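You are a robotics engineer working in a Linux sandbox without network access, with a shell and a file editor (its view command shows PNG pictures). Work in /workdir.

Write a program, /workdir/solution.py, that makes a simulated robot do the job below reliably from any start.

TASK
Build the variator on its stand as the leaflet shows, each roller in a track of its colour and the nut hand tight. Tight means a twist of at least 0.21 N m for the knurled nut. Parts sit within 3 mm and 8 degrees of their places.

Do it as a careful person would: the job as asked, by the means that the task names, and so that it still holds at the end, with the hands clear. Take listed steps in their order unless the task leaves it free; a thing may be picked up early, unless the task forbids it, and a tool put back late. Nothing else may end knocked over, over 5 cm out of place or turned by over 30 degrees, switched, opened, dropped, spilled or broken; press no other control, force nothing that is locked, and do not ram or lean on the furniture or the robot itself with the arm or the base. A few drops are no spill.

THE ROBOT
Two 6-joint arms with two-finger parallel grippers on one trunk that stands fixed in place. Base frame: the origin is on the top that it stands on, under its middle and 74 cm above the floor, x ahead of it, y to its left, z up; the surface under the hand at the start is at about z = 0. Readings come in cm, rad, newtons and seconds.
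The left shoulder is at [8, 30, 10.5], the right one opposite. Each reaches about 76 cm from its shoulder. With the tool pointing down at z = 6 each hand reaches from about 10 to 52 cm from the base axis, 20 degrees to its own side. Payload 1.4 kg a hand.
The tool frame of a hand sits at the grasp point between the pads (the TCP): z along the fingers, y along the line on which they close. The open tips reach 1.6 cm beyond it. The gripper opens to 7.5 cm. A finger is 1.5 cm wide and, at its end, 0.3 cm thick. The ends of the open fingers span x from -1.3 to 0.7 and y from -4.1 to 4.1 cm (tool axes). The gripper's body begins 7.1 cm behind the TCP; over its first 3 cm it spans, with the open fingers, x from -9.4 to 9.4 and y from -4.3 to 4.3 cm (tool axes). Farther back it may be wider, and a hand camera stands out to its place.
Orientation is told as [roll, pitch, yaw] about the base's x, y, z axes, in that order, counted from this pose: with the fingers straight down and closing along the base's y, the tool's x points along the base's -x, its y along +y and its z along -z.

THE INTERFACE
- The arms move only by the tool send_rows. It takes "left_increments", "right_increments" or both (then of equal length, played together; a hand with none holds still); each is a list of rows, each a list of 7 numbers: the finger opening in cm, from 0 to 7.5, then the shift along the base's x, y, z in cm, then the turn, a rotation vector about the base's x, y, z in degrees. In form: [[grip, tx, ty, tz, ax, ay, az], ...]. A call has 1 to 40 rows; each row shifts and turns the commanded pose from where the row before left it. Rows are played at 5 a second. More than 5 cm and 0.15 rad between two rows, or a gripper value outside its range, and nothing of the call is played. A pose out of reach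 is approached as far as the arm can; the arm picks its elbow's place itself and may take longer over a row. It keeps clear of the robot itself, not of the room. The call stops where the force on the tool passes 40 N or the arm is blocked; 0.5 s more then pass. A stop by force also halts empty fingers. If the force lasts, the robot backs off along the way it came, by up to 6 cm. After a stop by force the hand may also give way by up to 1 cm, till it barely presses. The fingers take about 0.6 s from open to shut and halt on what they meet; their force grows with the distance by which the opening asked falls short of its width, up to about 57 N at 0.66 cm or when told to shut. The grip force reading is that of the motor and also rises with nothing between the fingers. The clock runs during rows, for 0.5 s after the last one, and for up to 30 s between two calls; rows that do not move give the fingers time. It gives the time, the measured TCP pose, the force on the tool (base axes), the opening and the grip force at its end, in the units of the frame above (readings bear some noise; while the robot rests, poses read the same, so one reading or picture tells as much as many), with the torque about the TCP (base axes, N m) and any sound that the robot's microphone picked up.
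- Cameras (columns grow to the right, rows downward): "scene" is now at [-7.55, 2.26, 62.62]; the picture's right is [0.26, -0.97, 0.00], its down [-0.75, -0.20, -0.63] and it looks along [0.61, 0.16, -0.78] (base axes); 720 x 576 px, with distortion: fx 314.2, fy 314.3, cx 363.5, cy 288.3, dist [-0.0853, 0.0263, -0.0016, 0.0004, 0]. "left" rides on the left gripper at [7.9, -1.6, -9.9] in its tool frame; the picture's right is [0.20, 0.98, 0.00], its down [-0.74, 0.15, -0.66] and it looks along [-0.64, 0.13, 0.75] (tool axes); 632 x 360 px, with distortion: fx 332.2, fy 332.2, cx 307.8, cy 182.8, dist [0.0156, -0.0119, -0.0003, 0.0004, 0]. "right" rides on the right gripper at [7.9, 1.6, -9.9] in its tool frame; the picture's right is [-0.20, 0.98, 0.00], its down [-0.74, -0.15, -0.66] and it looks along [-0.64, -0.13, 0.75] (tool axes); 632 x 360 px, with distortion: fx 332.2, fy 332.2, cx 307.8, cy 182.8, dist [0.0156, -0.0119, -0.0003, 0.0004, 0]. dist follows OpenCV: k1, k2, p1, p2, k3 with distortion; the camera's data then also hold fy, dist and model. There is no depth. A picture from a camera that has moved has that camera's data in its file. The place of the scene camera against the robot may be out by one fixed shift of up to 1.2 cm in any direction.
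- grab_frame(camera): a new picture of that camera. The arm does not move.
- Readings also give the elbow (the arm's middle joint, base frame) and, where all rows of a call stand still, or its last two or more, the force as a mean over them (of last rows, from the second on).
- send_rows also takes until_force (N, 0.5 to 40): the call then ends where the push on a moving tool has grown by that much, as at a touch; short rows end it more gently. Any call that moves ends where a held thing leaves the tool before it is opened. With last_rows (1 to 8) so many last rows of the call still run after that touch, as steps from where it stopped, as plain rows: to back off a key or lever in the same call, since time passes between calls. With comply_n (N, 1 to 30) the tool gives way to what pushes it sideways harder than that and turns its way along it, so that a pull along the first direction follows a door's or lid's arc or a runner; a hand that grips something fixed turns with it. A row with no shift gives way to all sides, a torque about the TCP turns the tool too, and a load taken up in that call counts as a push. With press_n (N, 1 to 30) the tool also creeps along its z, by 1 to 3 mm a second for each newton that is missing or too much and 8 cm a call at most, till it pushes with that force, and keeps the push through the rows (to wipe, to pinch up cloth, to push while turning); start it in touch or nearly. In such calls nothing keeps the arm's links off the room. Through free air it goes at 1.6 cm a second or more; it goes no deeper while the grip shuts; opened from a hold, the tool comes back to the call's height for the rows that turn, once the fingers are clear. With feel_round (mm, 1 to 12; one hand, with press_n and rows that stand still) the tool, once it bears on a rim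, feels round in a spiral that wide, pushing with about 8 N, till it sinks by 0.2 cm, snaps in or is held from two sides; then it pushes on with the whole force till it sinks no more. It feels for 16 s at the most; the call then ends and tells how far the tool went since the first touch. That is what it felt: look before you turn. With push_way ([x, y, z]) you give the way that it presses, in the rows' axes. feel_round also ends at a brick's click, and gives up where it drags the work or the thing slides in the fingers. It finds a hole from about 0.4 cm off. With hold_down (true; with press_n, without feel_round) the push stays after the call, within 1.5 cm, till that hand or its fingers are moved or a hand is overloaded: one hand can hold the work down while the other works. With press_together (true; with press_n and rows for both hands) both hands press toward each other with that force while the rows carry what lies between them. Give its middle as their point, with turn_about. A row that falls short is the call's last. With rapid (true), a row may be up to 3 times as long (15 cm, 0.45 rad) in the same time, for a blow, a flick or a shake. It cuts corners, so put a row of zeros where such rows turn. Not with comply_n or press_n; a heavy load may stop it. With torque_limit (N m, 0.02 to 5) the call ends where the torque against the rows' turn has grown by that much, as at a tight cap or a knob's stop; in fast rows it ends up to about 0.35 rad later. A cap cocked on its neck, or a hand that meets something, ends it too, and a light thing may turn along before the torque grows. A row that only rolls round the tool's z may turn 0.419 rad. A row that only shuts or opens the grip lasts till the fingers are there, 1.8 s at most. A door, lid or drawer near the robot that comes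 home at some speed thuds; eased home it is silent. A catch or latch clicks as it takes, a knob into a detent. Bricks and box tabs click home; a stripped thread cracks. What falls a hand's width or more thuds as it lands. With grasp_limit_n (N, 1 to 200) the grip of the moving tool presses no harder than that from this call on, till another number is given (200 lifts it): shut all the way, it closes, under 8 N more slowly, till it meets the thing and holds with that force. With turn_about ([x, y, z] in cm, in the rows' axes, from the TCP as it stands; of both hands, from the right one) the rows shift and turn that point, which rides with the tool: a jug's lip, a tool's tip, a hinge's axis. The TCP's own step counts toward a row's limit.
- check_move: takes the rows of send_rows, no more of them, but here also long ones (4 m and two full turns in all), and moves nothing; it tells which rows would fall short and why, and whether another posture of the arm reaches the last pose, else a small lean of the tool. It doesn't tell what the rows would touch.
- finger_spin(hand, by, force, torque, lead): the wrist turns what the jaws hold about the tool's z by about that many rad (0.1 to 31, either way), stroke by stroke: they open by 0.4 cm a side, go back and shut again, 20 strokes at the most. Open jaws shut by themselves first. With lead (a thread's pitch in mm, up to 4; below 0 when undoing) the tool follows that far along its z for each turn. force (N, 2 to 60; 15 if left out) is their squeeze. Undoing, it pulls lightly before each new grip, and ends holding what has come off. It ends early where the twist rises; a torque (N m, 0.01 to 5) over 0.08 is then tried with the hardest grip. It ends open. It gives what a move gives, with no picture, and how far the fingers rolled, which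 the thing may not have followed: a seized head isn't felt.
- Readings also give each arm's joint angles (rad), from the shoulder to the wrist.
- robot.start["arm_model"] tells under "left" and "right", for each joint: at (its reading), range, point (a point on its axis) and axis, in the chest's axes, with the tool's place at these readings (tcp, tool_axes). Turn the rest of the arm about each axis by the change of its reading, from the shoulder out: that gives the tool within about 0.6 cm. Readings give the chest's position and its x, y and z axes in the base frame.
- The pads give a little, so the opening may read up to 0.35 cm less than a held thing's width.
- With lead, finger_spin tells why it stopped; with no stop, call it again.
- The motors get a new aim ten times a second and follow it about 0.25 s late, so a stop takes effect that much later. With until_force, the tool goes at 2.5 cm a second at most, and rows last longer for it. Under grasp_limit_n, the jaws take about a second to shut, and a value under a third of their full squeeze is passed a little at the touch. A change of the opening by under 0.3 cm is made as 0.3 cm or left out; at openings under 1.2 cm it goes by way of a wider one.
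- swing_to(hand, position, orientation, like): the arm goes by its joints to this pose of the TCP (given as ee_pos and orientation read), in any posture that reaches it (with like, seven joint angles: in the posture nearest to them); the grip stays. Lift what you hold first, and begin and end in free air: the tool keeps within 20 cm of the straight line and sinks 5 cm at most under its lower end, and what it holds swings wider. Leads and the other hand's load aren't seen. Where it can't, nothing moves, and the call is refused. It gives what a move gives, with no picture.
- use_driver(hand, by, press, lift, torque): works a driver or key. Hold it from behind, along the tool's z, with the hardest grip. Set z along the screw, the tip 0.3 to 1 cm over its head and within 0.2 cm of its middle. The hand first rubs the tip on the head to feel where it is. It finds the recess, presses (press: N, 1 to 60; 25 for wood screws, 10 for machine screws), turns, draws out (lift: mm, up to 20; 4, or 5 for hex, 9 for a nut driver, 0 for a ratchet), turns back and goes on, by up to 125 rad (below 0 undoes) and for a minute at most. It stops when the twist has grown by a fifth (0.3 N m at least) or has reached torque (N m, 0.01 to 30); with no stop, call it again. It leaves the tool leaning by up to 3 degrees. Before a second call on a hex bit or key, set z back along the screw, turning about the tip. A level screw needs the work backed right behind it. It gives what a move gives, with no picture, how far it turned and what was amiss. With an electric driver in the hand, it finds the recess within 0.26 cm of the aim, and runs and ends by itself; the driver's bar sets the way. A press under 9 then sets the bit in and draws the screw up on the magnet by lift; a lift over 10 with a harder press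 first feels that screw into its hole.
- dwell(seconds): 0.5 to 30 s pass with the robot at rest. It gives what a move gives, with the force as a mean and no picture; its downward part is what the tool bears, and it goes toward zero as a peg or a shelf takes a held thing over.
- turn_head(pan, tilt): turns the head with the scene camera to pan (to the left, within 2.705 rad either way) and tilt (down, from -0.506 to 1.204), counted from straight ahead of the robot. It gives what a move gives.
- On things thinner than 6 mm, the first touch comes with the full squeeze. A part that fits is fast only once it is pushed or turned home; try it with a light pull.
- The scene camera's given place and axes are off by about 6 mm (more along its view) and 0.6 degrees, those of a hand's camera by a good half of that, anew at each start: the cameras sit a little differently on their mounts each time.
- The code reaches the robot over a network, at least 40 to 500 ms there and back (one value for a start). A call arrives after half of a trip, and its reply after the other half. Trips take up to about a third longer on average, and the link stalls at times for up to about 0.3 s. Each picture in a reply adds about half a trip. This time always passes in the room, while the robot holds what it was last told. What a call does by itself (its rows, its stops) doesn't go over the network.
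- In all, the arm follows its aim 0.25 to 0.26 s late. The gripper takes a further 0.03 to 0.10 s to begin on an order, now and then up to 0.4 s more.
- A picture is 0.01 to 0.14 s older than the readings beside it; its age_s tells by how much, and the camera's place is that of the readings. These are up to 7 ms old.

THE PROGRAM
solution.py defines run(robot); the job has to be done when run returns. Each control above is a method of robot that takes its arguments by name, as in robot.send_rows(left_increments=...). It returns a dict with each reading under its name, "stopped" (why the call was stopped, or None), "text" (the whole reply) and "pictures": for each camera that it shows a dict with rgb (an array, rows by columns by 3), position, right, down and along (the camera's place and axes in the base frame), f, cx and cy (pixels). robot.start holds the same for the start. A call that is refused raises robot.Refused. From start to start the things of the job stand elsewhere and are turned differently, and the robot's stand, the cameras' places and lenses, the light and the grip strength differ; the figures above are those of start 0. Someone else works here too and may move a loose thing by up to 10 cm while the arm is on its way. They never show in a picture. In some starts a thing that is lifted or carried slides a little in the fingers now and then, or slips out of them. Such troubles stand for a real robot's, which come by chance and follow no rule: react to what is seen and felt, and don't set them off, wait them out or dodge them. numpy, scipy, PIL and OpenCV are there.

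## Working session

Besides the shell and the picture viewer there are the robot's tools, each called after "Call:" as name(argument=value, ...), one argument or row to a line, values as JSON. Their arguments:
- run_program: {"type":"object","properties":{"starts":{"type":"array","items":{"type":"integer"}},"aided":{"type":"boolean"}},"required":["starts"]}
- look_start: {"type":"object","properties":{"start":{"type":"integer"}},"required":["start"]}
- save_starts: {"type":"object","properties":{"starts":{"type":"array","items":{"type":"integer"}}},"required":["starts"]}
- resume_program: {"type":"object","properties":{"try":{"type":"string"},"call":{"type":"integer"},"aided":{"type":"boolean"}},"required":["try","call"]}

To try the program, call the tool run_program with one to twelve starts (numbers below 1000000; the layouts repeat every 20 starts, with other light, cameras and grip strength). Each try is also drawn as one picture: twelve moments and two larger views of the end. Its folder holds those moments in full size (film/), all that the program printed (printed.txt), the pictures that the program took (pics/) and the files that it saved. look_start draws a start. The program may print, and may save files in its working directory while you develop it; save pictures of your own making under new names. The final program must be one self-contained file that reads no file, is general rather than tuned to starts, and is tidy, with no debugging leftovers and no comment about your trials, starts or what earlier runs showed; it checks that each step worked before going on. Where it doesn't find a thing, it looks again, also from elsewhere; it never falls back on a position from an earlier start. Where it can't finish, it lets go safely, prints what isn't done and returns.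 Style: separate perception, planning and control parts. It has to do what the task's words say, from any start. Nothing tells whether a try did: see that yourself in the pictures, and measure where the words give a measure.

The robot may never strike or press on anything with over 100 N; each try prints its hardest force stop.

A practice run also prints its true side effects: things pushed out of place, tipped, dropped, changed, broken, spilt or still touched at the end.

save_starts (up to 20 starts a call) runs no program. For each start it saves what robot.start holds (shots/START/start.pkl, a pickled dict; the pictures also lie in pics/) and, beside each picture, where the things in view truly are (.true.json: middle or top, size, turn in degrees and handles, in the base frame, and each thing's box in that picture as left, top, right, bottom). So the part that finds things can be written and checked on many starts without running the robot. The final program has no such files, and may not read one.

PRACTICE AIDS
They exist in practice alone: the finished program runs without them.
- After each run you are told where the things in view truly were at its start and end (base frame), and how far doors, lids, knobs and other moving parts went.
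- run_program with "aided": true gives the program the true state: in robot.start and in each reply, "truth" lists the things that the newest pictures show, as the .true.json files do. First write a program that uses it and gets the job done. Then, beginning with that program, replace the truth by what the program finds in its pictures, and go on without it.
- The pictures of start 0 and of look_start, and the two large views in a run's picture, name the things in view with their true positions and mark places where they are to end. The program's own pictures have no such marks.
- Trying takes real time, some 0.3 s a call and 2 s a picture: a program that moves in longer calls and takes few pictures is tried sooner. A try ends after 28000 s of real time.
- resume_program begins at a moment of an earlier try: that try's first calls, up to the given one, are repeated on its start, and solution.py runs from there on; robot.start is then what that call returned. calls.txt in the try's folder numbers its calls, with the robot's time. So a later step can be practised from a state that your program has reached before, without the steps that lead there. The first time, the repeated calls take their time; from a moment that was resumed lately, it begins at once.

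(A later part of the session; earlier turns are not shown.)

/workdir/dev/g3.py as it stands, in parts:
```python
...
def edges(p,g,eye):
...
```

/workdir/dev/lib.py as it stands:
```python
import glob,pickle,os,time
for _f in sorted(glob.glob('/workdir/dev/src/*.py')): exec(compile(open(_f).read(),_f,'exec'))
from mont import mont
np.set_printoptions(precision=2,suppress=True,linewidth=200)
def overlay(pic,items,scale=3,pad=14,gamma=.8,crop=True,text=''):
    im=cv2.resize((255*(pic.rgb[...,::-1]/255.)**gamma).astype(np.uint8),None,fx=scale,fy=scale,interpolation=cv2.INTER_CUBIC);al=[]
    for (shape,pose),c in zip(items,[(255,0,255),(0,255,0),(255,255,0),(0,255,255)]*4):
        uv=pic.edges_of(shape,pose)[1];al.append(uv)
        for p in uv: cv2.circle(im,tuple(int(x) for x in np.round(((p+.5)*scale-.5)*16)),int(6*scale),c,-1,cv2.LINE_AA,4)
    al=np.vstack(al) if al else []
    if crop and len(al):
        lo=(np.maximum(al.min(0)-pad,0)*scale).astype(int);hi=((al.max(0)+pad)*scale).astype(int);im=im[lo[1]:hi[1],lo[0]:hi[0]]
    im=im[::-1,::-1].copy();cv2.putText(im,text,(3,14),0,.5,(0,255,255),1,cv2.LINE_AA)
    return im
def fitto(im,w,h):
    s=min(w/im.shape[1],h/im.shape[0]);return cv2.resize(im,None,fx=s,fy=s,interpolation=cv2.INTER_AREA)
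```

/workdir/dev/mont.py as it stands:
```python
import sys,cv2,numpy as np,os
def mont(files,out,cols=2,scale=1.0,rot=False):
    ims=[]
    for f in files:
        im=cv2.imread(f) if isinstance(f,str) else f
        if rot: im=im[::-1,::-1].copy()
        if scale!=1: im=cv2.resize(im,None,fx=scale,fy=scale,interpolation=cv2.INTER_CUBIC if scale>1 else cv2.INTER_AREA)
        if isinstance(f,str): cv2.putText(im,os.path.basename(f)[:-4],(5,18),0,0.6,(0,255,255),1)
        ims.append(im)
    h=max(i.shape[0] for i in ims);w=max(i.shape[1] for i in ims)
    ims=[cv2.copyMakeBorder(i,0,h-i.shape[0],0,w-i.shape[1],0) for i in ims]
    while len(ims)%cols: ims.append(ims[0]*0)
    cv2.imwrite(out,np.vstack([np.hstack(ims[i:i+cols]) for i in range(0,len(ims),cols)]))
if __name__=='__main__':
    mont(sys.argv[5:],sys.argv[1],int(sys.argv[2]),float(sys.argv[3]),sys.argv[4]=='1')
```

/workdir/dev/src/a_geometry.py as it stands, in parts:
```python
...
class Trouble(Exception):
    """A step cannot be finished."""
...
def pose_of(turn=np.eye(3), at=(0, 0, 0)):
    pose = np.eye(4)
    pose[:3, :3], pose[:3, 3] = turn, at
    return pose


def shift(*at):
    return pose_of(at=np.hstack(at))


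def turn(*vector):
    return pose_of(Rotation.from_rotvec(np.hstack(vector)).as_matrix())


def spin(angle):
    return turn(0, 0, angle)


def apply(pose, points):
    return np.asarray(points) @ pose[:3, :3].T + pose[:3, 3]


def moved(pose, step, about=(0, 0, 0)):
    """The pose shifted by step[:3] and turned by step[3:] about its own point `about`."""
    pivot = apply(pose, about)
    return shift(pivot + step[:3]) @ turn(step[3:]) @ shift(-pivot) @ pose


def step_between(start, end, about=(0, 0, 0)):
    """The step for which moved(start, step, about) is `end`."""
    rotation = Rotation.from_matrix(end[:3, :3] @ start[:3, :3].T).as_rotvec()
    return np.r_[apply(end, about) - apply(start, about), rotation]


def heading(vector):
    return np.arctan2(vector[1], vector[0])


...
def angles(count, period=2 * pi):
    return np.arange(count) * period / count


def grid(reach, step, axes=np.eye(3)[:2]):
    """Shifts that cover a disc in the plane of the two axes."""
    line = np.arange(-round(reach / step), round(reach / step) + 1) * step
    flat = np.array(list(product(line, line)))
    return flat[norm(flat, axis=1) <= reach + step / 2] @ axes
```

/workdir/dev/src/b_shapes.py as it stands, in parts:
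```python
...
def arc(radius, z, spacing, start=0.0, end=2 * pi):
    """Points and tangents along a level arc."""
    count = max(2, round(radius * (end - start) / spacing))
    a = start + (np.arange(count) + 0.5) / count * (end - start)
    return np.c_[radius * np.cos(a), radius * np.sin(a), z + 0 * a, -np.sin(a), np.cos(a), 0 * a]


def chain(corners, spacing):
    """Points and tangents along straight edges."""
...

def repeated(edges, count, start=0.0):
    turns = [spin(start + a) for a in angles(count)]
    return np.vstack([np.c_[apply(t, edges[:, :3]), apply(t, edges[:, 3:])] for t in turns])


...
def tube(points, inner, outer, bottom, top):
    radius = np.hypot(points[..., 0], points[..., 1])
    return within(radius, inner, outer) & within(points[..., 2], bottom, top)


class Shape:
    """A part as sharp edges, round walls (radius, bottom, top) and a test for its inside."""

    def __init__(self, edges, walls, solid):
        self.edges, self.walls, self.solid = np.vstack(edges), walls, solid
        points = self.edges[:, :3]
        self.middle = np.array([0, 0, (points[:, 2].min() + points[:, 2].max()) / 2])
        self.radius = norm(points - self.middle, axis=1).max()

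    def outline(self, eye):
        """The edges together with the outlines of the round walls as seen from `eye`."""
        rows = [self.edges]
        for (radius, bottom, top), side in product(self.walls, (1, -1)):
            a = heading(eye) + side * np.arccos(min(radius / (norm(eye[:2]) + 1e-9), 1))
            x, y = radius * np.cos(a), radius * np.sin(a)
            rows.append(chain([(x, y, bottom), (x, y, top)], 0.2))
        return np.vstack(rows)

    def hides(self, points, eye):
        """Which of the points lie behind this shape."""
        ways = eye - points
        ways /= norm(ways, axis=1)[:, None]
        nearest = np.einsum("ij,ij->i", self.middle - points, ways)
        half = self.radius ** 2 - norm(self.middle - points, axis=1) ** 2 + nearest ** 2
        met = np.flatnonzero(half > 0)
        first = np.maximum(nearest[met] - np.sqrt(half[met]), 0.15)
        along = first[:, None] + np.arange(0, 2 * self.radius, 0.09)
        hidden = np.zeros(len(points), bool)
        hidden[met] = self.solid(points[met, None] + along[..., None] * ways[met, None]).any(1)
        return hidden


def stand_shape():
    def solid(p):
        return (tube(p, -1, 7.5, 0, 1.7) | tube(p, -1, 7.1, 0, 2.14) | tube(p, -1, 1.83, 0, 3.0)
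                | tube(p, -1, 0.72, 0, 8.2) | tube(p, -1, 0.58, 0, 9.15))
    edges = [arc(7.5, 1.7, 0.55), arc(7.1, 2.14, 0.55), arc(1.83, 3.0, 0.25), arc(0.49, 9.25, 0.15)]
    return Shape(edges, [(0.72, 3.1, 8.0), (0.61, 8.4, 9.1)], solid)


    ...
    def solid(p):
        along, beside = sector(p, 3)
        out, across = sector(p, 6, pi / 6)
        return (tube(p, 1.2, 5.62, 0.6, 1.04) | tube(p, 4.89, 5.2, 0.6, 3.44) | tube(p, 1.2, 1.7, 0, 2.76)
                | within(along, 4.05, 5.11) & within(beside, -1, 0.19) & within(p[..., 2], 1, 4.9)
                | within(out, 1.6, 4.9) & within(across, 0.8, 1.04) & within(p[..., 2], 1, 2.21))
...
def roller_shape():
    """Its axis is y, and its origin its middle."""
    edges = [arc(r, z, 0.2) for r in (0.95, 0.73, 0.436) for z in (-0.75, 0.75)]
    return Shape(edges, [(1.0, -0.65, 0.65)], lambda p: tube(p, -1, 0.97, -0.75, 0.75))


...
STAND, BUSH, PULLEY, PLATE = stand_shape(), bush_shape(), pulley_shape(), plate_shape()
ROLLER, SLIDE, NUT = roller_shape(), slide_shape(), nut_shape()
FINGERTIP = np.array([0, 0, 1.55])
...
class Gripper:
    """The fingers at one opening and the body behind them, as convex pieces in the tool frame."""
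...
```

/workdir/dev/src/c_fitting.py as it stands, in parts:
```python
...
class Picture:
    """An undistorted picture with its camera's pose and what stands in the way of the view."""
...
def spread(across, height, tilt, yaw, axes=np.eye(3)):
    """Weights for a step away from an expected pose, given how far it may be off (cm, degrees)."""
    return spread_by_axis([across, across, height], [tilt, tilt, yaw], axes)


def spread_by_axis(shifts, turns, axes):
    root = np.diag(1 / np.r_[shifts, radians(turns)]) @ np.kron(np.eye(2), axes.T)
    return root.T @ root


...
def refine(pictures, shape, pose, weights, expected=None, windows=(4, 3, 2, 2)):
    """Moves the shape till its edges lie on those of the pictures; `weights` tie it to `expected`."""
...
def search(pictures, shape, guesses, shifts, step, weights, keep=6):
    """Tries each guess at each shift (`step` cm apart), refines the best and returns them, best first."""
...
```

```bash
cd /workdir/dev/src && python - <<'E'
s=open('b_shapes.py').read()
old=s[s.index('class Shape:'):s.index('def stand_shape')]
new='''class Shape:
    """A part as sharp edges, round walls (radius, bottom, top) and a test for its inside.

    These three are given with the round walls about z; `frame` turns them into the part's axes.
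    """

    def __init__(self, edges, walls, solid, frame=np.eye(4)):
        self.edges, self.walls, self.solid, self.frame = np.vstack(edges), walls, solid, frame
        rings = [arc(radius, z, 0.3) for radius, bottom, top in walls for z in np.arange(top, bottom, -0.4)]
        self.cloud = apply(frame, np.vstack([self.edges] + rings)[:, :3])
        self.middle = np.array([0, 0, (self.cloud[:, 2].min() + self.cloud[:, 2].max()) / 2])
        self.radius = norm(self.cloud - self.middle, axis=1).max()

    def outline(self, eye):
        """The edges together with the outlines of the round walls as seen from `eye`."""
        eye = apply(self.frame.T, eye)
        rows = [self.edges]
        for (radius, bottom, top), side in product(self.walls, (1, -1)):
            a = heading(eye) + side * np.arccos(min(radius / (norm(eye[:2]) + 1e-9), 1))
            x, y = radius * np.cos(a), radius * np.sin(a)
            rows.append(chain([(x, y, bottom), (x, y, top)], 0.2))
        return turned(self.frame, np.vstack(rows))

    def hides(self, points, eye):
        """Which of the points lie behind this shape."""
        ways = eye - points
        ways /= norm(ways, axis=1)[:, None]
        nearest = np.einsum("ij,ij->i", self.middle - points, ways)
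        half = self.radius ** 2 - norm(self.middle - points, axis=1) ** 2 + nearest ** 2
        met = np.flatnonzero(half > 0)
        first = np.maximum(nearest[met] - np.sqrt(half[met]), 0.15)
        along = first[:, None] + np.arange(0, 2 * self.radius, 0.09)
        hidden = np.zeros(len(points), bool)
        hidden[met] = self.solid(apply(self.frame.T, points[met, None] + along[..., None] * ways[met, None])).any(1)
        return hidden


'''
s=s.replace(old,new)
s=s.replace('''def repeated(edges, count, start=0.0):
    turns = [spin(start + a) for a in angles(count)]
    return np.vstack([np.c_[apply(t, edges[:, :3]), apply(t, edges[:, 3:])] for t in turns])
''','''def turned(rotation, edges):
    return np.c_[apply(rotation, edges[:, :3]), apply(rotation, edges[:, 3:])]


def repeated(edges, count, start=0.0):
    return np.vstack([turned(spin(start + a), edges) for a in angles(count)])
''')
s=s.replace("lambda p: tube(p, -1, 0.97, -0.75, 0.75))","lambda p: tube(p, -1, 0.97, -0.75, 0.75), turn(pi / 2, 0, 0))")
open('b_shapes.py','w').write(s)
E
cat > f_armmodel.py <<'E'


# ======================================================================================
# Planning: the arm's kinematics and their calibration
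# ======================================================================================

DOWN = pose_of(np.diag([-1.0, 1.0, -1.0]))  # the tool pointing down, its camera on the -x side
MOVING = [0, 1, 3, 4, 5, 6]  # of the seven joint readings


class ArmModel:
    """Turns joint readings into tool poses, both as the robot reads them and as they truly are."""

    # Errors: joint zeros (6), sag of the joints under load (6), the base (5), the hand (6).
    USUAL = np.r_[np.zeros(9), radians([0.6, 0.6]), np.zeros(12)]
    DOUBT = np.r_[radians([1.2] + [2.3] * 5), radians([0.01] + [0.5] * 4 + [0.1]),
                  [1.2, 1.2, 0.3], radians([0.8, 0.8]), [0.07] * 3, radians([0.25] * 3)]

    def __init__(self, start, side):
        model, chest = start["arm_model"][side], np.array(start["chest position"])
        self.axes = np.array(model["axis"], float)[MOVING]
        self.axes /= norm(self.axes, axis=1)[:, None]
        self.points = np.array(model["point"])[MOVING] + chest
        self.zero, self.limits = np.array(model["at"])[MOVING], np.array(model["range"])[MOVING]
        self.home = pose_of(Rotation.from_matrix(np.transpose(model["tool_axes"])).as_matrix(), model["tcp"] + chest)
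        self.base = self.points[0] * [1, 1, 0]
        self.errors = self.USUAL.copy()

    def _chain(self, joints):
        """The tool poses, and each joint's axis and a point on it, for rows of joint angles."""
        total = np.tile(np.eye(4), (len(joints), 1, 1))
        axes, points = [], []
        for axis, point, angle in zip(self.axes, self.points, (joints - self.zero).T):
            axes.append(total[:, :3, :3] @ axis)
            points.append(total[:, :3, :3] @ point + total[:, :3, 3])
            link = np.tile(np.eye(4), (len(joints), 1, 1))
            link[:, :3, :3] = Rotation.from_rotvec(angle[:, None] * axis).as_matrix()
            link[:, :3, 3] = point - link[:, :3, :3] @ point
            total = total @ link
        return total @ self.home, np.stack(axes, 1), np.stack(points, 1)

    def read_poses(self, joints):
        return self._chain(np.atleast_2d(joints))[0]

    def true_poses(self, joints):
        joints, errors = np.atleast_2d(joints), self.errors
        poses, axes, points = self._chain(joints)
        weight = poses[:, :3, 3] - 12 * poses[:, :3, 2]
        load = (np.cross(weight[:, None] - points, -UP) * axes).sum(-1) / 30
        base = moved(np.eye(4), np.r_[errors[12:17], 0], self.base)
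        return base @ self._chain(joints + errors[:6] + errors[6:12] * load)[0] @ moved(np.eye(4), errors[17:])

    def solve(self, goals, guess=None, poses_of=None):
        """Joint readings for these true poses, and how far (rad) each stays within the arm's limits."""
        goals, poses_of = np.reshape(goals, (-1, 4, 4)), poses_of or self.true_poses
        joints = self._guess(goals) if guess is None else np.tile(guess, (len(goals), 1))
        todo = np.arange(len(goals))
        for _ in range(16):
            poses = poses_of(joints[todo])
            rotation = Rotation.from_matrix(goals[todo, :3, :3] @ poses[:, :3, :3].transpose(0, 2, 1))
            miss = np.c_[goals[todo, :3, 3] - poses[:, :3, 3], rotation.as_rotvec()]
            off = norm(miss, axis=1) > 3e-4
            todo, miss = todo[off], miss[off]
            if not len(todo):
                break
            poses, axes, points = self._chain(joints[todo])
            rows = np.concatenate([np.cross(axes, poses[:, None, :3, 3] - points), axes], -1)
            step = np.linalg.solve(rows @ rows.transpose(0, 2, 1) + 1e-6 * np.eye(6), rows @ miss[..., None])[..., 0]
            joints[todo] += step / np.maximum(1, np.abs(step).max(1, keepdims=True) / 0.5)
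        room = np.minimum(joints - self.limits[:, 0], self.limits[:, 1] - joints).min(1)
        room = np.minimum(room, joints[:, 2] - 0.45)
        room[todo] = -1
        return joints, room

    def _guess(self, goals):
        wrists = goals[:, :3, 3] - 16.6 * goals[:, :3, 2] - 4.4 * goals[:, :3, 0] - self.base
        joints = np.tile([0, 0.2, 1.8, 1.2, pi / 2, 0], (len(goals), 1))
        joints[:, 0] = heading(wrists.T) * np.sign(self.axes[0, 2])
        change = self.read_poses(joints)[:, :3, :3].transpose(0, 2, 1) @ goals[:, :3, :3]
        roll = np.arctan2(change[:, 1, 0] - change[:, 0, 1], change[:, 0, 0] + change[:, 1, 1])
        joints[:, 5] = roll * np.sign(self.axes[5] @ self.home[:3, 2])
        return joints

    def calibrate(self, joints, seen, stand):
        """Fits the errors so that the stand, seen at these poses in the tool frame, is upright at `stand`."""
        def misses(scaled):
            self.errors = self.USUAL + scaled * self.DOUBT
            stands = self.true_poses(joints) @ seen
            return np.r_[((stands @ np.r_[STAND.middle, 1])[:, :3] - apply(stand, STAND.middle)).ravel() / 0.06,
                         stands[:, :2, 2].ravel() / radians(0.25)]
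        scaled = (self.errors - self.USUAL) / self.DOUBT
        scaled = least_squares(lambda x: np.r_[np.arcsinh(misses(x)), x], scaled).x
        return np.abs(misses(scaled)).max()
E
cat > h_arm.py <<'E'


# ======================================================================================
# Control: one arm
# ======================================================================================

FRICTION = np.array([2.2, 3.6, 4.2, 2.8, 2.4, 2.4]) * 1e-3  # how far each joint trails its command
SHUT, OPEN = 0.0, 7.5


class Arm:
    """Moves a hand to true poses, making up for the joints' errors and friction."""

    def __init__(self, robot, side):
        self.robot, self.side = robot, side
        self.model = ArmModel(robot.start, side)
        self._read(robot.start)
        self.wanted, self.command = self.joints.copy(), self.joints.copy()
        self.way = np.zeros(6)  # the side of its friction on which each joint is driven
        self.order = OPEN
        self.load = None  # (shape, pose in the tool frame) of what the hand holds
        self.read_mount = inv(self.read_pose) @ Picture(robot.start["pictures"][side]).pose
        self.mount = self.read_mount

    def _read(self, reply):
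        rotation = Rotation.from_euler("xyz", reply[f"{self.side}_orientation"]).as_matrix()
        self.read_pose = pose_of(rotation, reply[f"{self.side}_ee_pos"]) @ DOWN
        guess = np.array(reply[f"{self.side}_joint angles"])[MOVING]
        self.joints = self.model.solve(self.read_pose, guess, self.model.read_poses)[0][0]
        self.width = reply[f"{self.side}_grip_width"]
        self.reply = reply

    @property
    def pose(self):
        return self.model.true_poses(self.joints)[0]

    def look(self):
        """A picture from the hand's camera, at its true pose."""
        picture = Picture(self.robot.grab_frame(camera=self.side)["pictures"][self.side])
        picture.read_pose, picture.read_mount = picture.pose, inv(self.read_pose) @ picture.pose
        picture.gripper = Gripper(self.width)
        self.place_picture(picture)
        return picture

    def place_picture(self, picture):
        picture.joints = self.model.solve(picture.read_pose @ inv(self.read_mount), self.joints,
                                          self.model.read_poses)[0][0]
        picture.tool = self.model.true_poses(picture.joints)[0]
        picture.pose = picture.tool @ self.mount
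        picture.screens = [(picture.gripper, picture.tool)]

    def play(self, path, hold=0, free=True, **options):
        """Drives the joints through the rows of `path`. `free` says that the hand ends out of touch."""
        slack = self.command - self.wanted - FRICTION * self.way
        commands = [self.command]
        for joints in path:
            change = joints - self.wanted
            self.way = np.where(np.abs(change) > 3e-4, np.sign(change), self.way)
            self.wanted = joints
            commands.append(joints + slack + FRICTION * self.way)
        poses = self.model.read_poses(np.array(commands + commands[-1:] * hold))
        steps = [step_between(a, b) for a, b in zip(poses, poses[1:])]
        rows = [[float(self.order), *step[:3].tolist(), *np.degrees(step[3:]).tolist()] for step in steps]
        self.command = commands[-1]
        for first in range(0, len(rows), 40):
            self._read(self.robot.send_rows(**{f"{self.side}_increments": rows[first:first + 40]}, **options))
            if self.reply["stopped"]:
                self.restart()
                return False
        if free:
            self.wanted = self.joints.copy()
        return True

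    def restart(self):
        """Takes the command to be where the hand is, as it is after a stop or a move of the robot's own."""
        self.wanted, self.command, self.way = self.joints.copy(), self.joints.copy(), np.zeros(6)

    def along(self, poses, **options):
        joints, room = self.model.solve(np.array(poses), self.wanted)
        if room.min() < -0.03:
            raise Trouble(f"the {self.side} arm cannot reach that far")
        return self.play(joints, **options)

    def line(self, goal, pace=0.6, **options):
        """A straight move at `pace` cm a row."""
        start = self.model.true_poses(self.wanted)[0]
        step = step_between(start, goal, FINGERTIP)
        count = int(max(norm(step[:3]) / pace, norm(step[3:]) / 0.08)) + 1
        return self.along([moved(start, step * (k + 1) / count, FINGERTIP) for k in range(count)], **options)

    def settle(self, goal, tolerance=0.05, tries=4):
        """Corrects until the fingertips read within `tolerance` of the goal across, and twice that in height."""
        for _ in range(tries):
            miss = step_between(self.pose, goal, FINGERTIP)
            if norm(miss[:3] * [1, 1, 0.5]) < tolerance and norm(miss[3:]) < radians(0.6):
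                break
            self.line(goal, 0.4, hold=1)

    def fingers(self, opening, rows=1, **options):
        self.order = opening
        self.play([], hold=rows, free=False, **options)
E
cd .. && cat > t2.py <<'E'
from lib import *
st=pickle.load(open('../shots/15/start.pkl','rb'))
m=ArmModel(st,'right');rng=np.random.default_rng(0)
q=rng.uniform([-1,-.3,.7,-.2,1,-2],[1,1.2,2.7,1.5,2.1,2],(4000,6));P=m.true_poses(q);k=(P[:,2,2]<-.7)&(P[:,2,3]>0)&(P[:,2,3]<20)&(P[:,0,3]>16)
t=time.time();j,room=m.solve(P[k]);print(k.sum(),time.time()-t,(room>0).mean(),(np.abs(j-q[k]).max(1)<1e-3).mean())
E
python t2.py; cat e3.py | head -30
```

```text
769 0.026874065399169922 1.0 1.0
def run(robot):
    rng=np.random.default_rng(1)
    T={}
    for t in robot.start['truth']:
        T.setdefault(t['name'],[]).append(t)
    c=np.array(T['variator stand'][0]['centre']);c[2]=3
    Hs={s:H(robot,s) for s in('left','right')}
    try:
        for side,A in Hs.items():
            K=Kin(robot.start,side);pic=robot.start['pictures'][side]
            Rc=A.R.T@np.c_[pic['right'],pic['down'],pic['along']];pc=A.R.T@(pic['position']-A.p)
            poses=[]
            while len(poses)<22:
                lean=rng.uniform(-15,30);roll=rng.uniform(-100,100);sw=rng.uniform(-15,15)
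                b=BASE[side];az=np.arctan2(c[1]-b[1],c[0]-b[0])
                R=rv([0,0,az])@rv([np.radians(sw),0,0])@rv([0,-np.radians(lean),0])@rv([0,0,np.radians(roll)])@DOWN
                d=np.array([rng.uniform(-.45,.45),rng.uniform(-.3,-.1),1])*rng.uniform(18,30)
                p=c-R@(Rc@d+pc)
                if not 12.5<p[2]<22 or p[0]>44 or p[0]<12 or K.margin(p,R)<0.06: continue
                poses.append((p,R,roll))
            poses.sort(key=lambda x:x[2]+rng.uniform(-40,40))
            home=(A.p.copy(),A.R.copy())
            A.go(A.p+[-8,0,2.5],toolR(side,A.p,10))
            for p,R,_ in poses:
                A.go(A.p*0.5+p*0.5+[0,0,0],toolR(side,A.p*.5+p*.5,15),tag='via')
                A.go(p,R,hold=1);A.pic('stand')
            # small steps
            p=np.array([c[0],c[1],0])*0.85+0.15*np.r_[BASE[side],0]+[0,0,13];R=toolR(side,p,10)
            A.go(p,R,hold=1);A.pic('step')
            for ax in (0,1,2):
```

```bash
cd /workdir/dev/src && cat >> b_shapes.py <<'E'


@dataclass(eq=False)
class Kind:
    """How a kind of part may lie about and how it is held. Upright, its z points up."""
    name: str
    shape: Shape
    width: float  # between the fingers
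    floor: float  # the height on the part down to which the fingers reach
    headings: np.ndarray  # of the gripper in the part's frame; at 0 it closes along y
    attitudes: list  # the ways in which it may be found lying


def tilted(tilts, count):
    return [spin(a) @ turn(0, radians(tilt), 0) @ spin(-a) for tilt in tilts for a in angles(count)]


def attitudes(rests, yaws):
    return [spin(a) @ rest for rest in rests for a in yaws]


LEVEL = [np.eye(4)]
ON_EACH_FACE = LEVEL + tilted([90], 4) + [turn(pi, 0, 0)]
KINDS = {kind.name: kind for kind in (
    Kind("bush", BUSH, 2.4, 2.0, angles(12), LEVEL + tilted([90], 24) + tilted([180], 1)),
    Kind("pulley", PULLEY, 3.4, 2.05, angles(6) + pi / 3,
         [t @ spin(a) for t in LEVEL + tilted([7], 6) + tilted([14], 10) for a in angles(12, 2 * pi / 3)]),
    Kind("red roller", ROLLER, 1.5, 0.25, angles(2), attitudes(LEVEL, angles(12, pi)) + [turn(pi / 2, 0, 0)]),
    Kind("blue roller", ROLLER, 1.5, 0.25, angles(2), attitudes(LEVEL, angles(12, pi)) + [turn(pi / 2, 0, 0)]),
    Kind("ramp plate", PLATE, 2.76, 1.75, angles(12),
         [t @ spin(a) for t in LEVEL + tilted([9], 8) for a in angles(12, 2 * pi / 3)]),
    Kind("slide piece", SLIDE, 1.9, 0.75, angles(2), attitudes(ON_EACH_FACE, angles(24))),
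    Kind("nut", NUT, 3.2, 0.45, angles(12), LEVEL + tilted([15, 30, 45], 10) + tilted([90], 24)),
)}
E
cat > d_sighting.py <<'E'


# ======================================================================================
# Perception: what the hand cameras show
# ======================================================================================

def sight_fingers(pictures, mount):
    """The camera's true pose in the tool frame, from the outlines of the fingers."""
    for picture in pictures:
        picture.pose, picture.screens = mount, []
    shifts = np.vstack([grid(1.0, 0.1, mount[:3, :2].T) + depth * mount[:3, 2] for depth in np.arange(-1.5, 1.6, 0.3)])
    fit = search(pictures, pictures[-1].gripper, [np.eye(4)], shifts, 0.1, spread(0.4, 0.4, 0.2, 0.2))[0]
    return Fit(inv(fit.pose) @ mount, fit.score)


def sight_stand(picture, expected, reach):
    """The stand in one picture, whose own pose may be off by up to `reach`."""
    guesses = [expected @ t for t in LEVEL + (tilted([4], 6) if reach > 1 else [])]
    shifts = np.vstack([grid(reach, reach / 8) + height * UP for height in np.linspace(-reach, reach, 5) * 0.7])
    return search([picture], STAND, guesses, shifts, reach / 8, spread(3, 3, 6, 1), keep=4)[0]


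def upright(kind, pose):
    """Of the poses that look the same, the one with z most nearly up."""
    if kind.shape is ROLLER:
        return pose @ turn(0, np.arctan2(pose[2, 0], pose[2, 2]), 0)
    if kind.shape is BUSH and pose[2, 2] < 0:
        return pose @ shift(BUSH.middle) @ turn(pi, 0, 0) @ shift(-BUSH.middle)
    return pose


def sight_loose(pictures, kind, place, reach=2.0):
    """A loose part whose middle is near `place`, however it lies."""
    shape = kind.shape
    guesses = [shift(place) @ attitude @ shift(-shape.middle) for attitude in kind.attitudes]
    step = 0.3 if shape.radius > 3 else 0.15
    fit = search(pictures, shape, guesses, grid(reach, step), step, spread(1.5, 0.8, 6, 15), keep=12)[0]
    return Fit(upright(kind, fit.pose), fit.score)


def sight_again(pictures, shape, expected, weights, reach=0.5):
    """A thing that should be within `reach` of where it was seen before."""
    found = search(pictures, shape, [expected], grid(reach, 0.1), 0.1, weights)[0]
    return max(found, refine(pictures, shape, expected, weights), key=lambda fit: fit.score)


def sight_held(picture, shape, grip):
    """The pose in the tool frame of the part between the fingers; it may have slid or swung."""
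    tool = picture.tool
    expected, axes = tool @ grip, tool[:3, :3]
    weights = spread_by_axis([0.2, 0.03, 0.15], [0.7, 5, 1], axes)
    stayed = refine([picture], shape, expected, weights)
    pads = apply(inv(grip), FINGERTIP - [0, 0, 0.4])
    guesses = [moved(expected, np.r_[0, 0, 0, radians(swing) * axes[:, 1]], pads) for swing in range(-32, 33, 8)]
    slid = search([picture], shape, guesses, grid(1.0, 0.1, axes.T[[0, 2]]), 0.1, weights, keep=4)[0]
    fit = slid if slid.score > stayed.score + 0.04 else stayed
    return Fit(inv(tool) @ fit.pose, fit.score)
E
cat > g_planning.py <<'E'


# ======================================================================================
# Planning: viewpoints, routes and grips
# ======================================================================================

CRUISE = 10.6  # what the hand carries passes over the shaft at this height
ROOM = 0.04  # the joints keep this far from their limits
LEANS = radians([-10, 0, 8, 15, 22, 29, 36])


def lowest(poses, opening, load=None):
    """The height of the lowest point of the hand and its load at each pose."""
    points = Gripper(opening).corners
    if load:
        points = np.vstack([points, apply(load[1], np.vstack([load[0].cloud, np.zeros(3)]))])
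    poses = np.reshape(poses, (-1, 4, 4))
    return (poses[:, 2, :3] @ points.T).min(1) + poses[:, 2, 3]


def clearance(pose, gripper, obstacles):
    near = apply(inv(pose), obstacles)
    return gripper.clearance(near[norm(near + 7 * UP, axis=1) < 16])


def viewpoint(model, target, sight, obstacles, height, roll=0.0, lean=0.15, sway=0.0):
    """A tool pose that has `target` at `sight` in the tool frame, or farther off so as to stay above `height`."""
    way = spin(heading(target - model.base))
    poses = np.array([shift(target) @ way @ turn(sway, 0, 0) @ turn(0, -lean - more, 0) @ spin(roll) @ DOWN
                      @ shift(-np.array(sight) - back * UP)
                      for more in radians(np.arange(0, 50, 5)) for back in range(7)])
    for pose in poses[(model.solve(poses)[1] > ROOM) & (lowest(poses, OPEN) > height)]:
        if clearance(pose, Gripper(OPEN), obstacles) > 1.0:
            return pose
    return None


def climb(model, joints, opening, load, height):
    """Joint rows that lift the hand and its load to `height`, leaning outward where the wrist needs it."""
    pose = model.true_poses(joints)[0]
    outward = np.cross(pose[:3, 3] - model.base, UP)
    rows, lean, rise = [joints], 0.0, 0.0
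    while (missing := height - lowest(model.true_poses(rows[-1]), opening, load)[0]) > 0.05 and rise < 25:
        rise += min(missing + 0.05, 1.6)
        leans = lean + radians(np.arange(0, 12, 1.5))
        found, room = model.solve([moved(pose, np.r_[0, 0, rise, a * outward / norm(outward)], FINGERTIP)
                                   for a in leans], rows[-1])
        best = np.minimum(room, ROOM).argmax()
        rows.append(found[best])
        lean = leans[best]
    return rows


def sweep(model, start, end):
    """Joint rows from `start` to `end`, eased at both ends and short enough to be played."""
    count = 1
    while True:
        ease = np.linspace(0, 1, count + 1)
        rows = start + (end - start) * (ease - 0.08 * np.sin(2 * pi * ease))[:, None]
        poses = model.read_poses(rows)
        steps = np.array([step_between(a, b) for a, b in zip(poses, poses[1:])])
        excess = max(norm(steps[:, :3], axis=1).max() / 3.5, norm(steps[:, 3:], axis=1).max() / 0.125)
        if excess <= 1:
            return list(rows[1:])
        count = max(count + 1, int(count * excess))


def route(model, start, end, opening, load, obstacles):
    """Joint rows from `start` to `end`: straight there if that is near and free, else over everything."""
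    direct = sweep(model, start, end)
    poses = model.true_poses(np.array([start] + direct))
    heights, gripper = lowest(poses, opening, load), Gripper(opening)
    if not load and norm(poses[-1, :2, 3] - poses[0, :2, 3]) < 6 and heights.min() > min(heights[[0, -1]]) - 0.3:
        if all(clearance(pose, gripper, obstacles) > 0.7 for pose in poses[1:-1]):
            return direct
    for height in CRUISE + np.arange(0, 6, 1.0):
        up, down = (climb(model, joints, opening, load, height) for joints in (start, end))
        over = sweep(model, up[-1], down[-1])
        if lowest(model.true_poses(np.array(over)), opening, load).min() > CRUISE - 0.2:
            break
    rows = up + [down[-1]] + down[-2::-1]
    return [row for a, b in zip(rows, rows[1:]) for row in sweep(model, a, b)]


def holding(tip, way, lean):
    """The tool pose with its fingertips at `tip`, heading `way` and leaning about the closing line."""
    return shift(tip) @ spin(way) @ turn(0, -lean, 0) @ DOWN @ shift(-FINGERTIP)


def grips_on(kind):
    """Tool poses on the upright part, in its frame, each with what it costs."""
    leans = [0.0] if kind.shape is NUT else LEANS
    ways = list(product(kind.headings, leans))
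    poses = [holding((kind.floor + 0.57 * abs(np.sin(lean))) * UP, way, lean) for way, lean in ways]
    return np.array(poses), np.array([((lean - 0.25) / 0.45) ** 2 for _, lean in ways])


def strain(model, poses, rise):
    """What it costs to take each pose and to go `rise` straight up from it; infinite if out of reach."""
    shape = np.shape(poses)[:-2]
    joints, room = model.solve(poses)
    room = np.minimum(room, model.solve(shift(0, 0, rise) @ np.reshape(poses, (-1, 4, 4)))[1])
    cost = 0.06 / np.maximum(room, ROOM) + 0.25 * joints[:, 5] ** 2 + 2 * (joints[:, 4] - pi / 2) ** 2
    return np.where(room > ROOM, cost, np.inf).reshape(shape)


def crowding(pose, opening, obstacles, least):
    """What it costs that things are near the hand at this pose; infinite if nearer than `least`."""
    gap = clearance(shift(0, 0, 0.25) @ pose, Gripper(opening), obstacles)
    return np.inf if gap < least else 2 * max(0.0, 0.8 - gap)


@dataclass
class Transfer:
    """One hand takes a part with the tool at `grip` (in the part's frame) and brings it to `goal`."""
    side: str
    grip: np.ndarray
    goal: np.ndarray
    cost: float
    final: bool = True


def cheapest(costs, extra):
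    """The index and cost of the cheapest entry once the slow `extra(*index)`, never below 0, is added."""
    best, least = None, np.inf
    for flat in np.argsort(costs, axis=None)[:300]:
        index = np.unravel_index(flat, costs.shape)
        if costs[index] >= least:
            break
        if (cost := costs[index] + extra(*index)) < least:
            best, least = index, cost
    return best, least


def plan_seating(models, kind, pose, seats, rise, obstacles):
    """The best way to bring the part from `pose` straight to one of its seats, or None."""
    grips, costs = grips_on(kind)
    plans = []
    for side, model in models.items():
        taking = costs + strain(model, pose @ grips, 1.8)
        able = np.flatnonzero(np.isfinite(taking))
        if not len(able):
            continue
        table = taking[able, None] + strain(model, np.array(seats)[None] @ grips[able, None], rise)
        index, cost = cheapest(table, lambda g, s: crowding(pose @ grips[able[g]], kind.width + 1.0, obstacles, 0.15)
                               + crowding(seats[s] @ grips[able[g]], kind.width + 0.3, obstacles, 0.05))
        if index:
            plans.append(Transfer(side, grips[able[index[0]]], seats[index[1]], cost))
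    return min(plans, key=lambda plan: plan.cost, default=None)
E
cd .. && cat > truthpose.py <<'E'
import json
NAMES={'steel bush':'bush','pulley face':'pulley','knurled nut':'nut'}
def things_of(s):
    th={}
    for f in glob.glob(f'/workdir/shots/{s}/pics/*.true.json'):
        for t in json.load(open(f))['things']: th[(t['name'],tuple(t['centre']))]=t
    return [{**t,'name':NAMES.get(t['name'],t['name'])} for t in th.values()]
def tpose(t):
    n=t['name'];c=np.array(t['centre'],float)
    if n=='variator stand': return shift(c[0],c[1],0)
    k=KINDS[n];y=radians(t['yaw']-(90 if n in('pulley','ramp plate') else 0))
    return shift(c)@spin(y)@shift(-(np.array([0,0,2.45]) if n=='pulley' else np.array([0,0,1.3]) if n=='ramp plate' else k.shape.middle))
E
cat > t3.py <<'E'
from lib import *
exec(open('truthpose.py').read())
for s in range(20):
    st=pickle.load(open(f'../shots/{s}/start.pkl','rb'));M={k:ArmModel(st,k) for k in SIDES};th=things_of(s)
    S=tpose([t for t in th if t['name']=='variator stand'][0]);t0=time.time()
    def cl(items): return np.vstack([apply(p,sh.cloud) for sh,p in items])
    out=[]
    def tag(p): return '-' if p is None else p.side[0]
    for n,z,rise in(('bush',3,6.6),('pulley',3,6.6),('ramp plate',5.6,2.5),('nut',8.2,1.5)):
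        for t in th:
            if t['name']==n: out.append(n[:3]+':'+tag(plan_seating(M,KINDS[n],tpose(t),[S@shift(0,0,z)@spin(a) for a in angles(12 if n!='ramp plate' else 3)],rise,cl([(STAND,S)]))))
    for yaw in radians([0,15,30,45]):
        Pp=S@shift(0,0,3)@spin(heading(S[:3,3]-M['right'].base)+yaw);ob=cl([(STAND,S),(BUSH,Pp),(PULLEY,Pp)]);o=''
        r=max((t for t in th if t['name']=='red roller'),key=lambda t:t['centre'][1])
        for k in range(6):
            o+=tag(plan_seating(M,KINDS['red roller'],tpose(r),[Pp@spin(pi/6+k*pi/3)@shift(2.8,0,1.95)@spin(a) for a in (0,pi)],1.8,ob))
        o+=' ';Pl=Pp@shift(0,0,2.6);ob=np.vstack([ob,cl([(PLATE,Pl)])])
        for t in [t for t in th if t['name']=='slide piece']:
            o+=''.join(tag(plan_seating(M,KINDS['slide piece'],tpose(t),[Pl@spin(a)@shift(4.1,0,1.0)],1.7,ob)) for a in angles(3))+'/'
        out.append(o)
    print(s,round(norm(S[:2,3]-M['right'].base[:2])),*out,round(time.time()-t0,1),sep='  ')
E
python t3.py
```

```text
0  47  bus:l  pul:l  ram:l  nut:l  rlrrlr rll/rlr/lrl/  llrllr rll/llr/lrl/  llrllr rll/ll-/lrl/  lrrlrr rll/llr/lrl/  5.4
1  31  bus:r  pul:l  ram:l  nut:r  rrrrrr rrr/rrr/-rr/  rrrrrr rrr/r-r/-rr/  rrrrrr rrr/r-r/-rr/  rrrrrr rrr/r-r/-rr/  6.1
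2  42  bus:l  pul:l  ram:l  nut:r  rrrrrr rrr/lrl/rlr/  rrrrrr r-r/lrl/rlr/  rrrrrr r-r/-rl/llr/  rrrrrr r-r/-rl/llr/  5.1
3  46  bus:l  pul:l  ram:l  nut:l  rlrrlr lrl/rlr/rrl/  llrllr lrl/llr/rll/  llrllr -ll/ll-/rll/  lrrlrr -ll/llr/rll/  6.8
4  43  bus:l  pul:l  ram:l  nut:l  rrrrrr rrr/rrr/rrr/  rrrrrr rrr/r-r/r-r/  rrrrrr rrr/r-r/r-r/  rrrrrr rrr/r-r/r-r/  5.8
5  45  bus:l  pul:l  ram:l  nut:l  rlrrlr rrl/rll/lrl/  llrllr rll/rll/lrl/  lrrllr rll/rll/lrl/  lrrlrr rll/rlr/lrl/  7.1
6  43  bus:l  pul:l  ram:l  nut:r  rrrrrr rrr/-rr/-rr/  rrrrrr r-r/-rr/-rr/  rrrrrr r-r/-rr/-rr/  rrrrrr r-r/-rr/-rr/  6.7
7  45  bus:l  pul:l  ram:l  nut:-  rrrrrr rrr/lrl/-rr/  rrrrrr r-r/lrl/-rr/  rrrrrr r--/-rl/-r-/  rrrrrr r-r/-rl/-rr/  7.8
8  33  bus:l  pul:r  ram:l  nut:r  rrrrrr rrr/-rr/rrr/  rrrrrr rlr/-rr/r-r/  rrrrrr rlr/-rr/r-r/  rrrrrr rlr/-rr/r-r/  6.1
9  48  bus:l  pul:l  ram:l  nut:-  rlrrlr -rr/llr/rlr/  llrrlr -r-/lrl/ll-/  llrllr -r-/lrl/ll-/  lrrlrr -r-/lrl/llr/  7.6
10  46  bus:l  pul:l  ram:l  nut:-  rlrrlr rrr/rrl/-rr/  rrrrrr rrr/rll/-rr/  rrrrrr rr-/rll/-r-/  rrrrrr rrr/rll/-rr/  7.8
11  26  bus:r  pul:r  ram:l  rrrrrr rrr/rrr/rrr/  rrrrrr rrr/rrr/rrr/  rrrrrr rrr/rrr/rrr/  rrrrrr rrr/rrr/rrr/  4.8
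12  43  bus:l  pul:l  ram:l  nut:r  rrrrrr rrr/lrl/rlr/  rrrrrr r-r/lrl/rrr/  rrrrrr r-r/-rl/rrr/  rrrrrr r-r/-rl/lrr/  6.9
13  36  bus:l  pul:l  ram:l  nut:r  rrrrrr llr/rlr/rrr/  rrrrrr lrr/rlr/r-r/  rrrrrr lrr/lrr/r-r/  rrrrrr lrr/lrr/r-r/  8.0
14  35  bus:l  pul:l  ram:l  nut:r  rrrrrr rrr/rlr/-rr/  rrrrrr rrr/rlr/-rr/  rrrrrr rrr/rlr/-rr/  rrrrrr rrr/rrr/-rr/  8.4
15  39  bus:l  pul:l  ram:l  nut:r  rrrrrr lrr/lrl/rrl/  rrrrrr lrl/-rl/rrl/  rrrrrr lrl/-rl/rrl/  rrrrrr lrl/-rl/rrl/  8.0
16  28  bus:r  pul:l  ram:l  rrrrrr rrr/rrl/-rr/  rrrrrr rrr/rrl/-rr/  rrrrrr rrr/rrr/-rr/  rrrrrr rrr/rrr/-rr/  6.2
17  42  bus:l  pul:l  ram:l  nut:r  rrrrrr rrr/rrr/rrr/  rrrrrr r-r/r-r/r-r/  rrrrrr r-r/r-r/r-r/  rrrrrr r-r/r-r/r-r/  7.4
18  45  bus:l  pul:l  nut:-  rlrrlr -rr/rlr/rrr/  rrrrrr -rr/rlr/r-r/  rrrrrr -r-/rl-/r--/  rrrrrr -rr/rlr/r-r/  8.3
19  35  bus:l  pul:l  ram:l  nut:r  rrrrrr rrr/rrr/rrr/  rrrrrr rrr/rrr/r-r/  rrrrrr rrr/rrr/r-r/  rrrrrr rrr/rrr/r-r/  7.6
```

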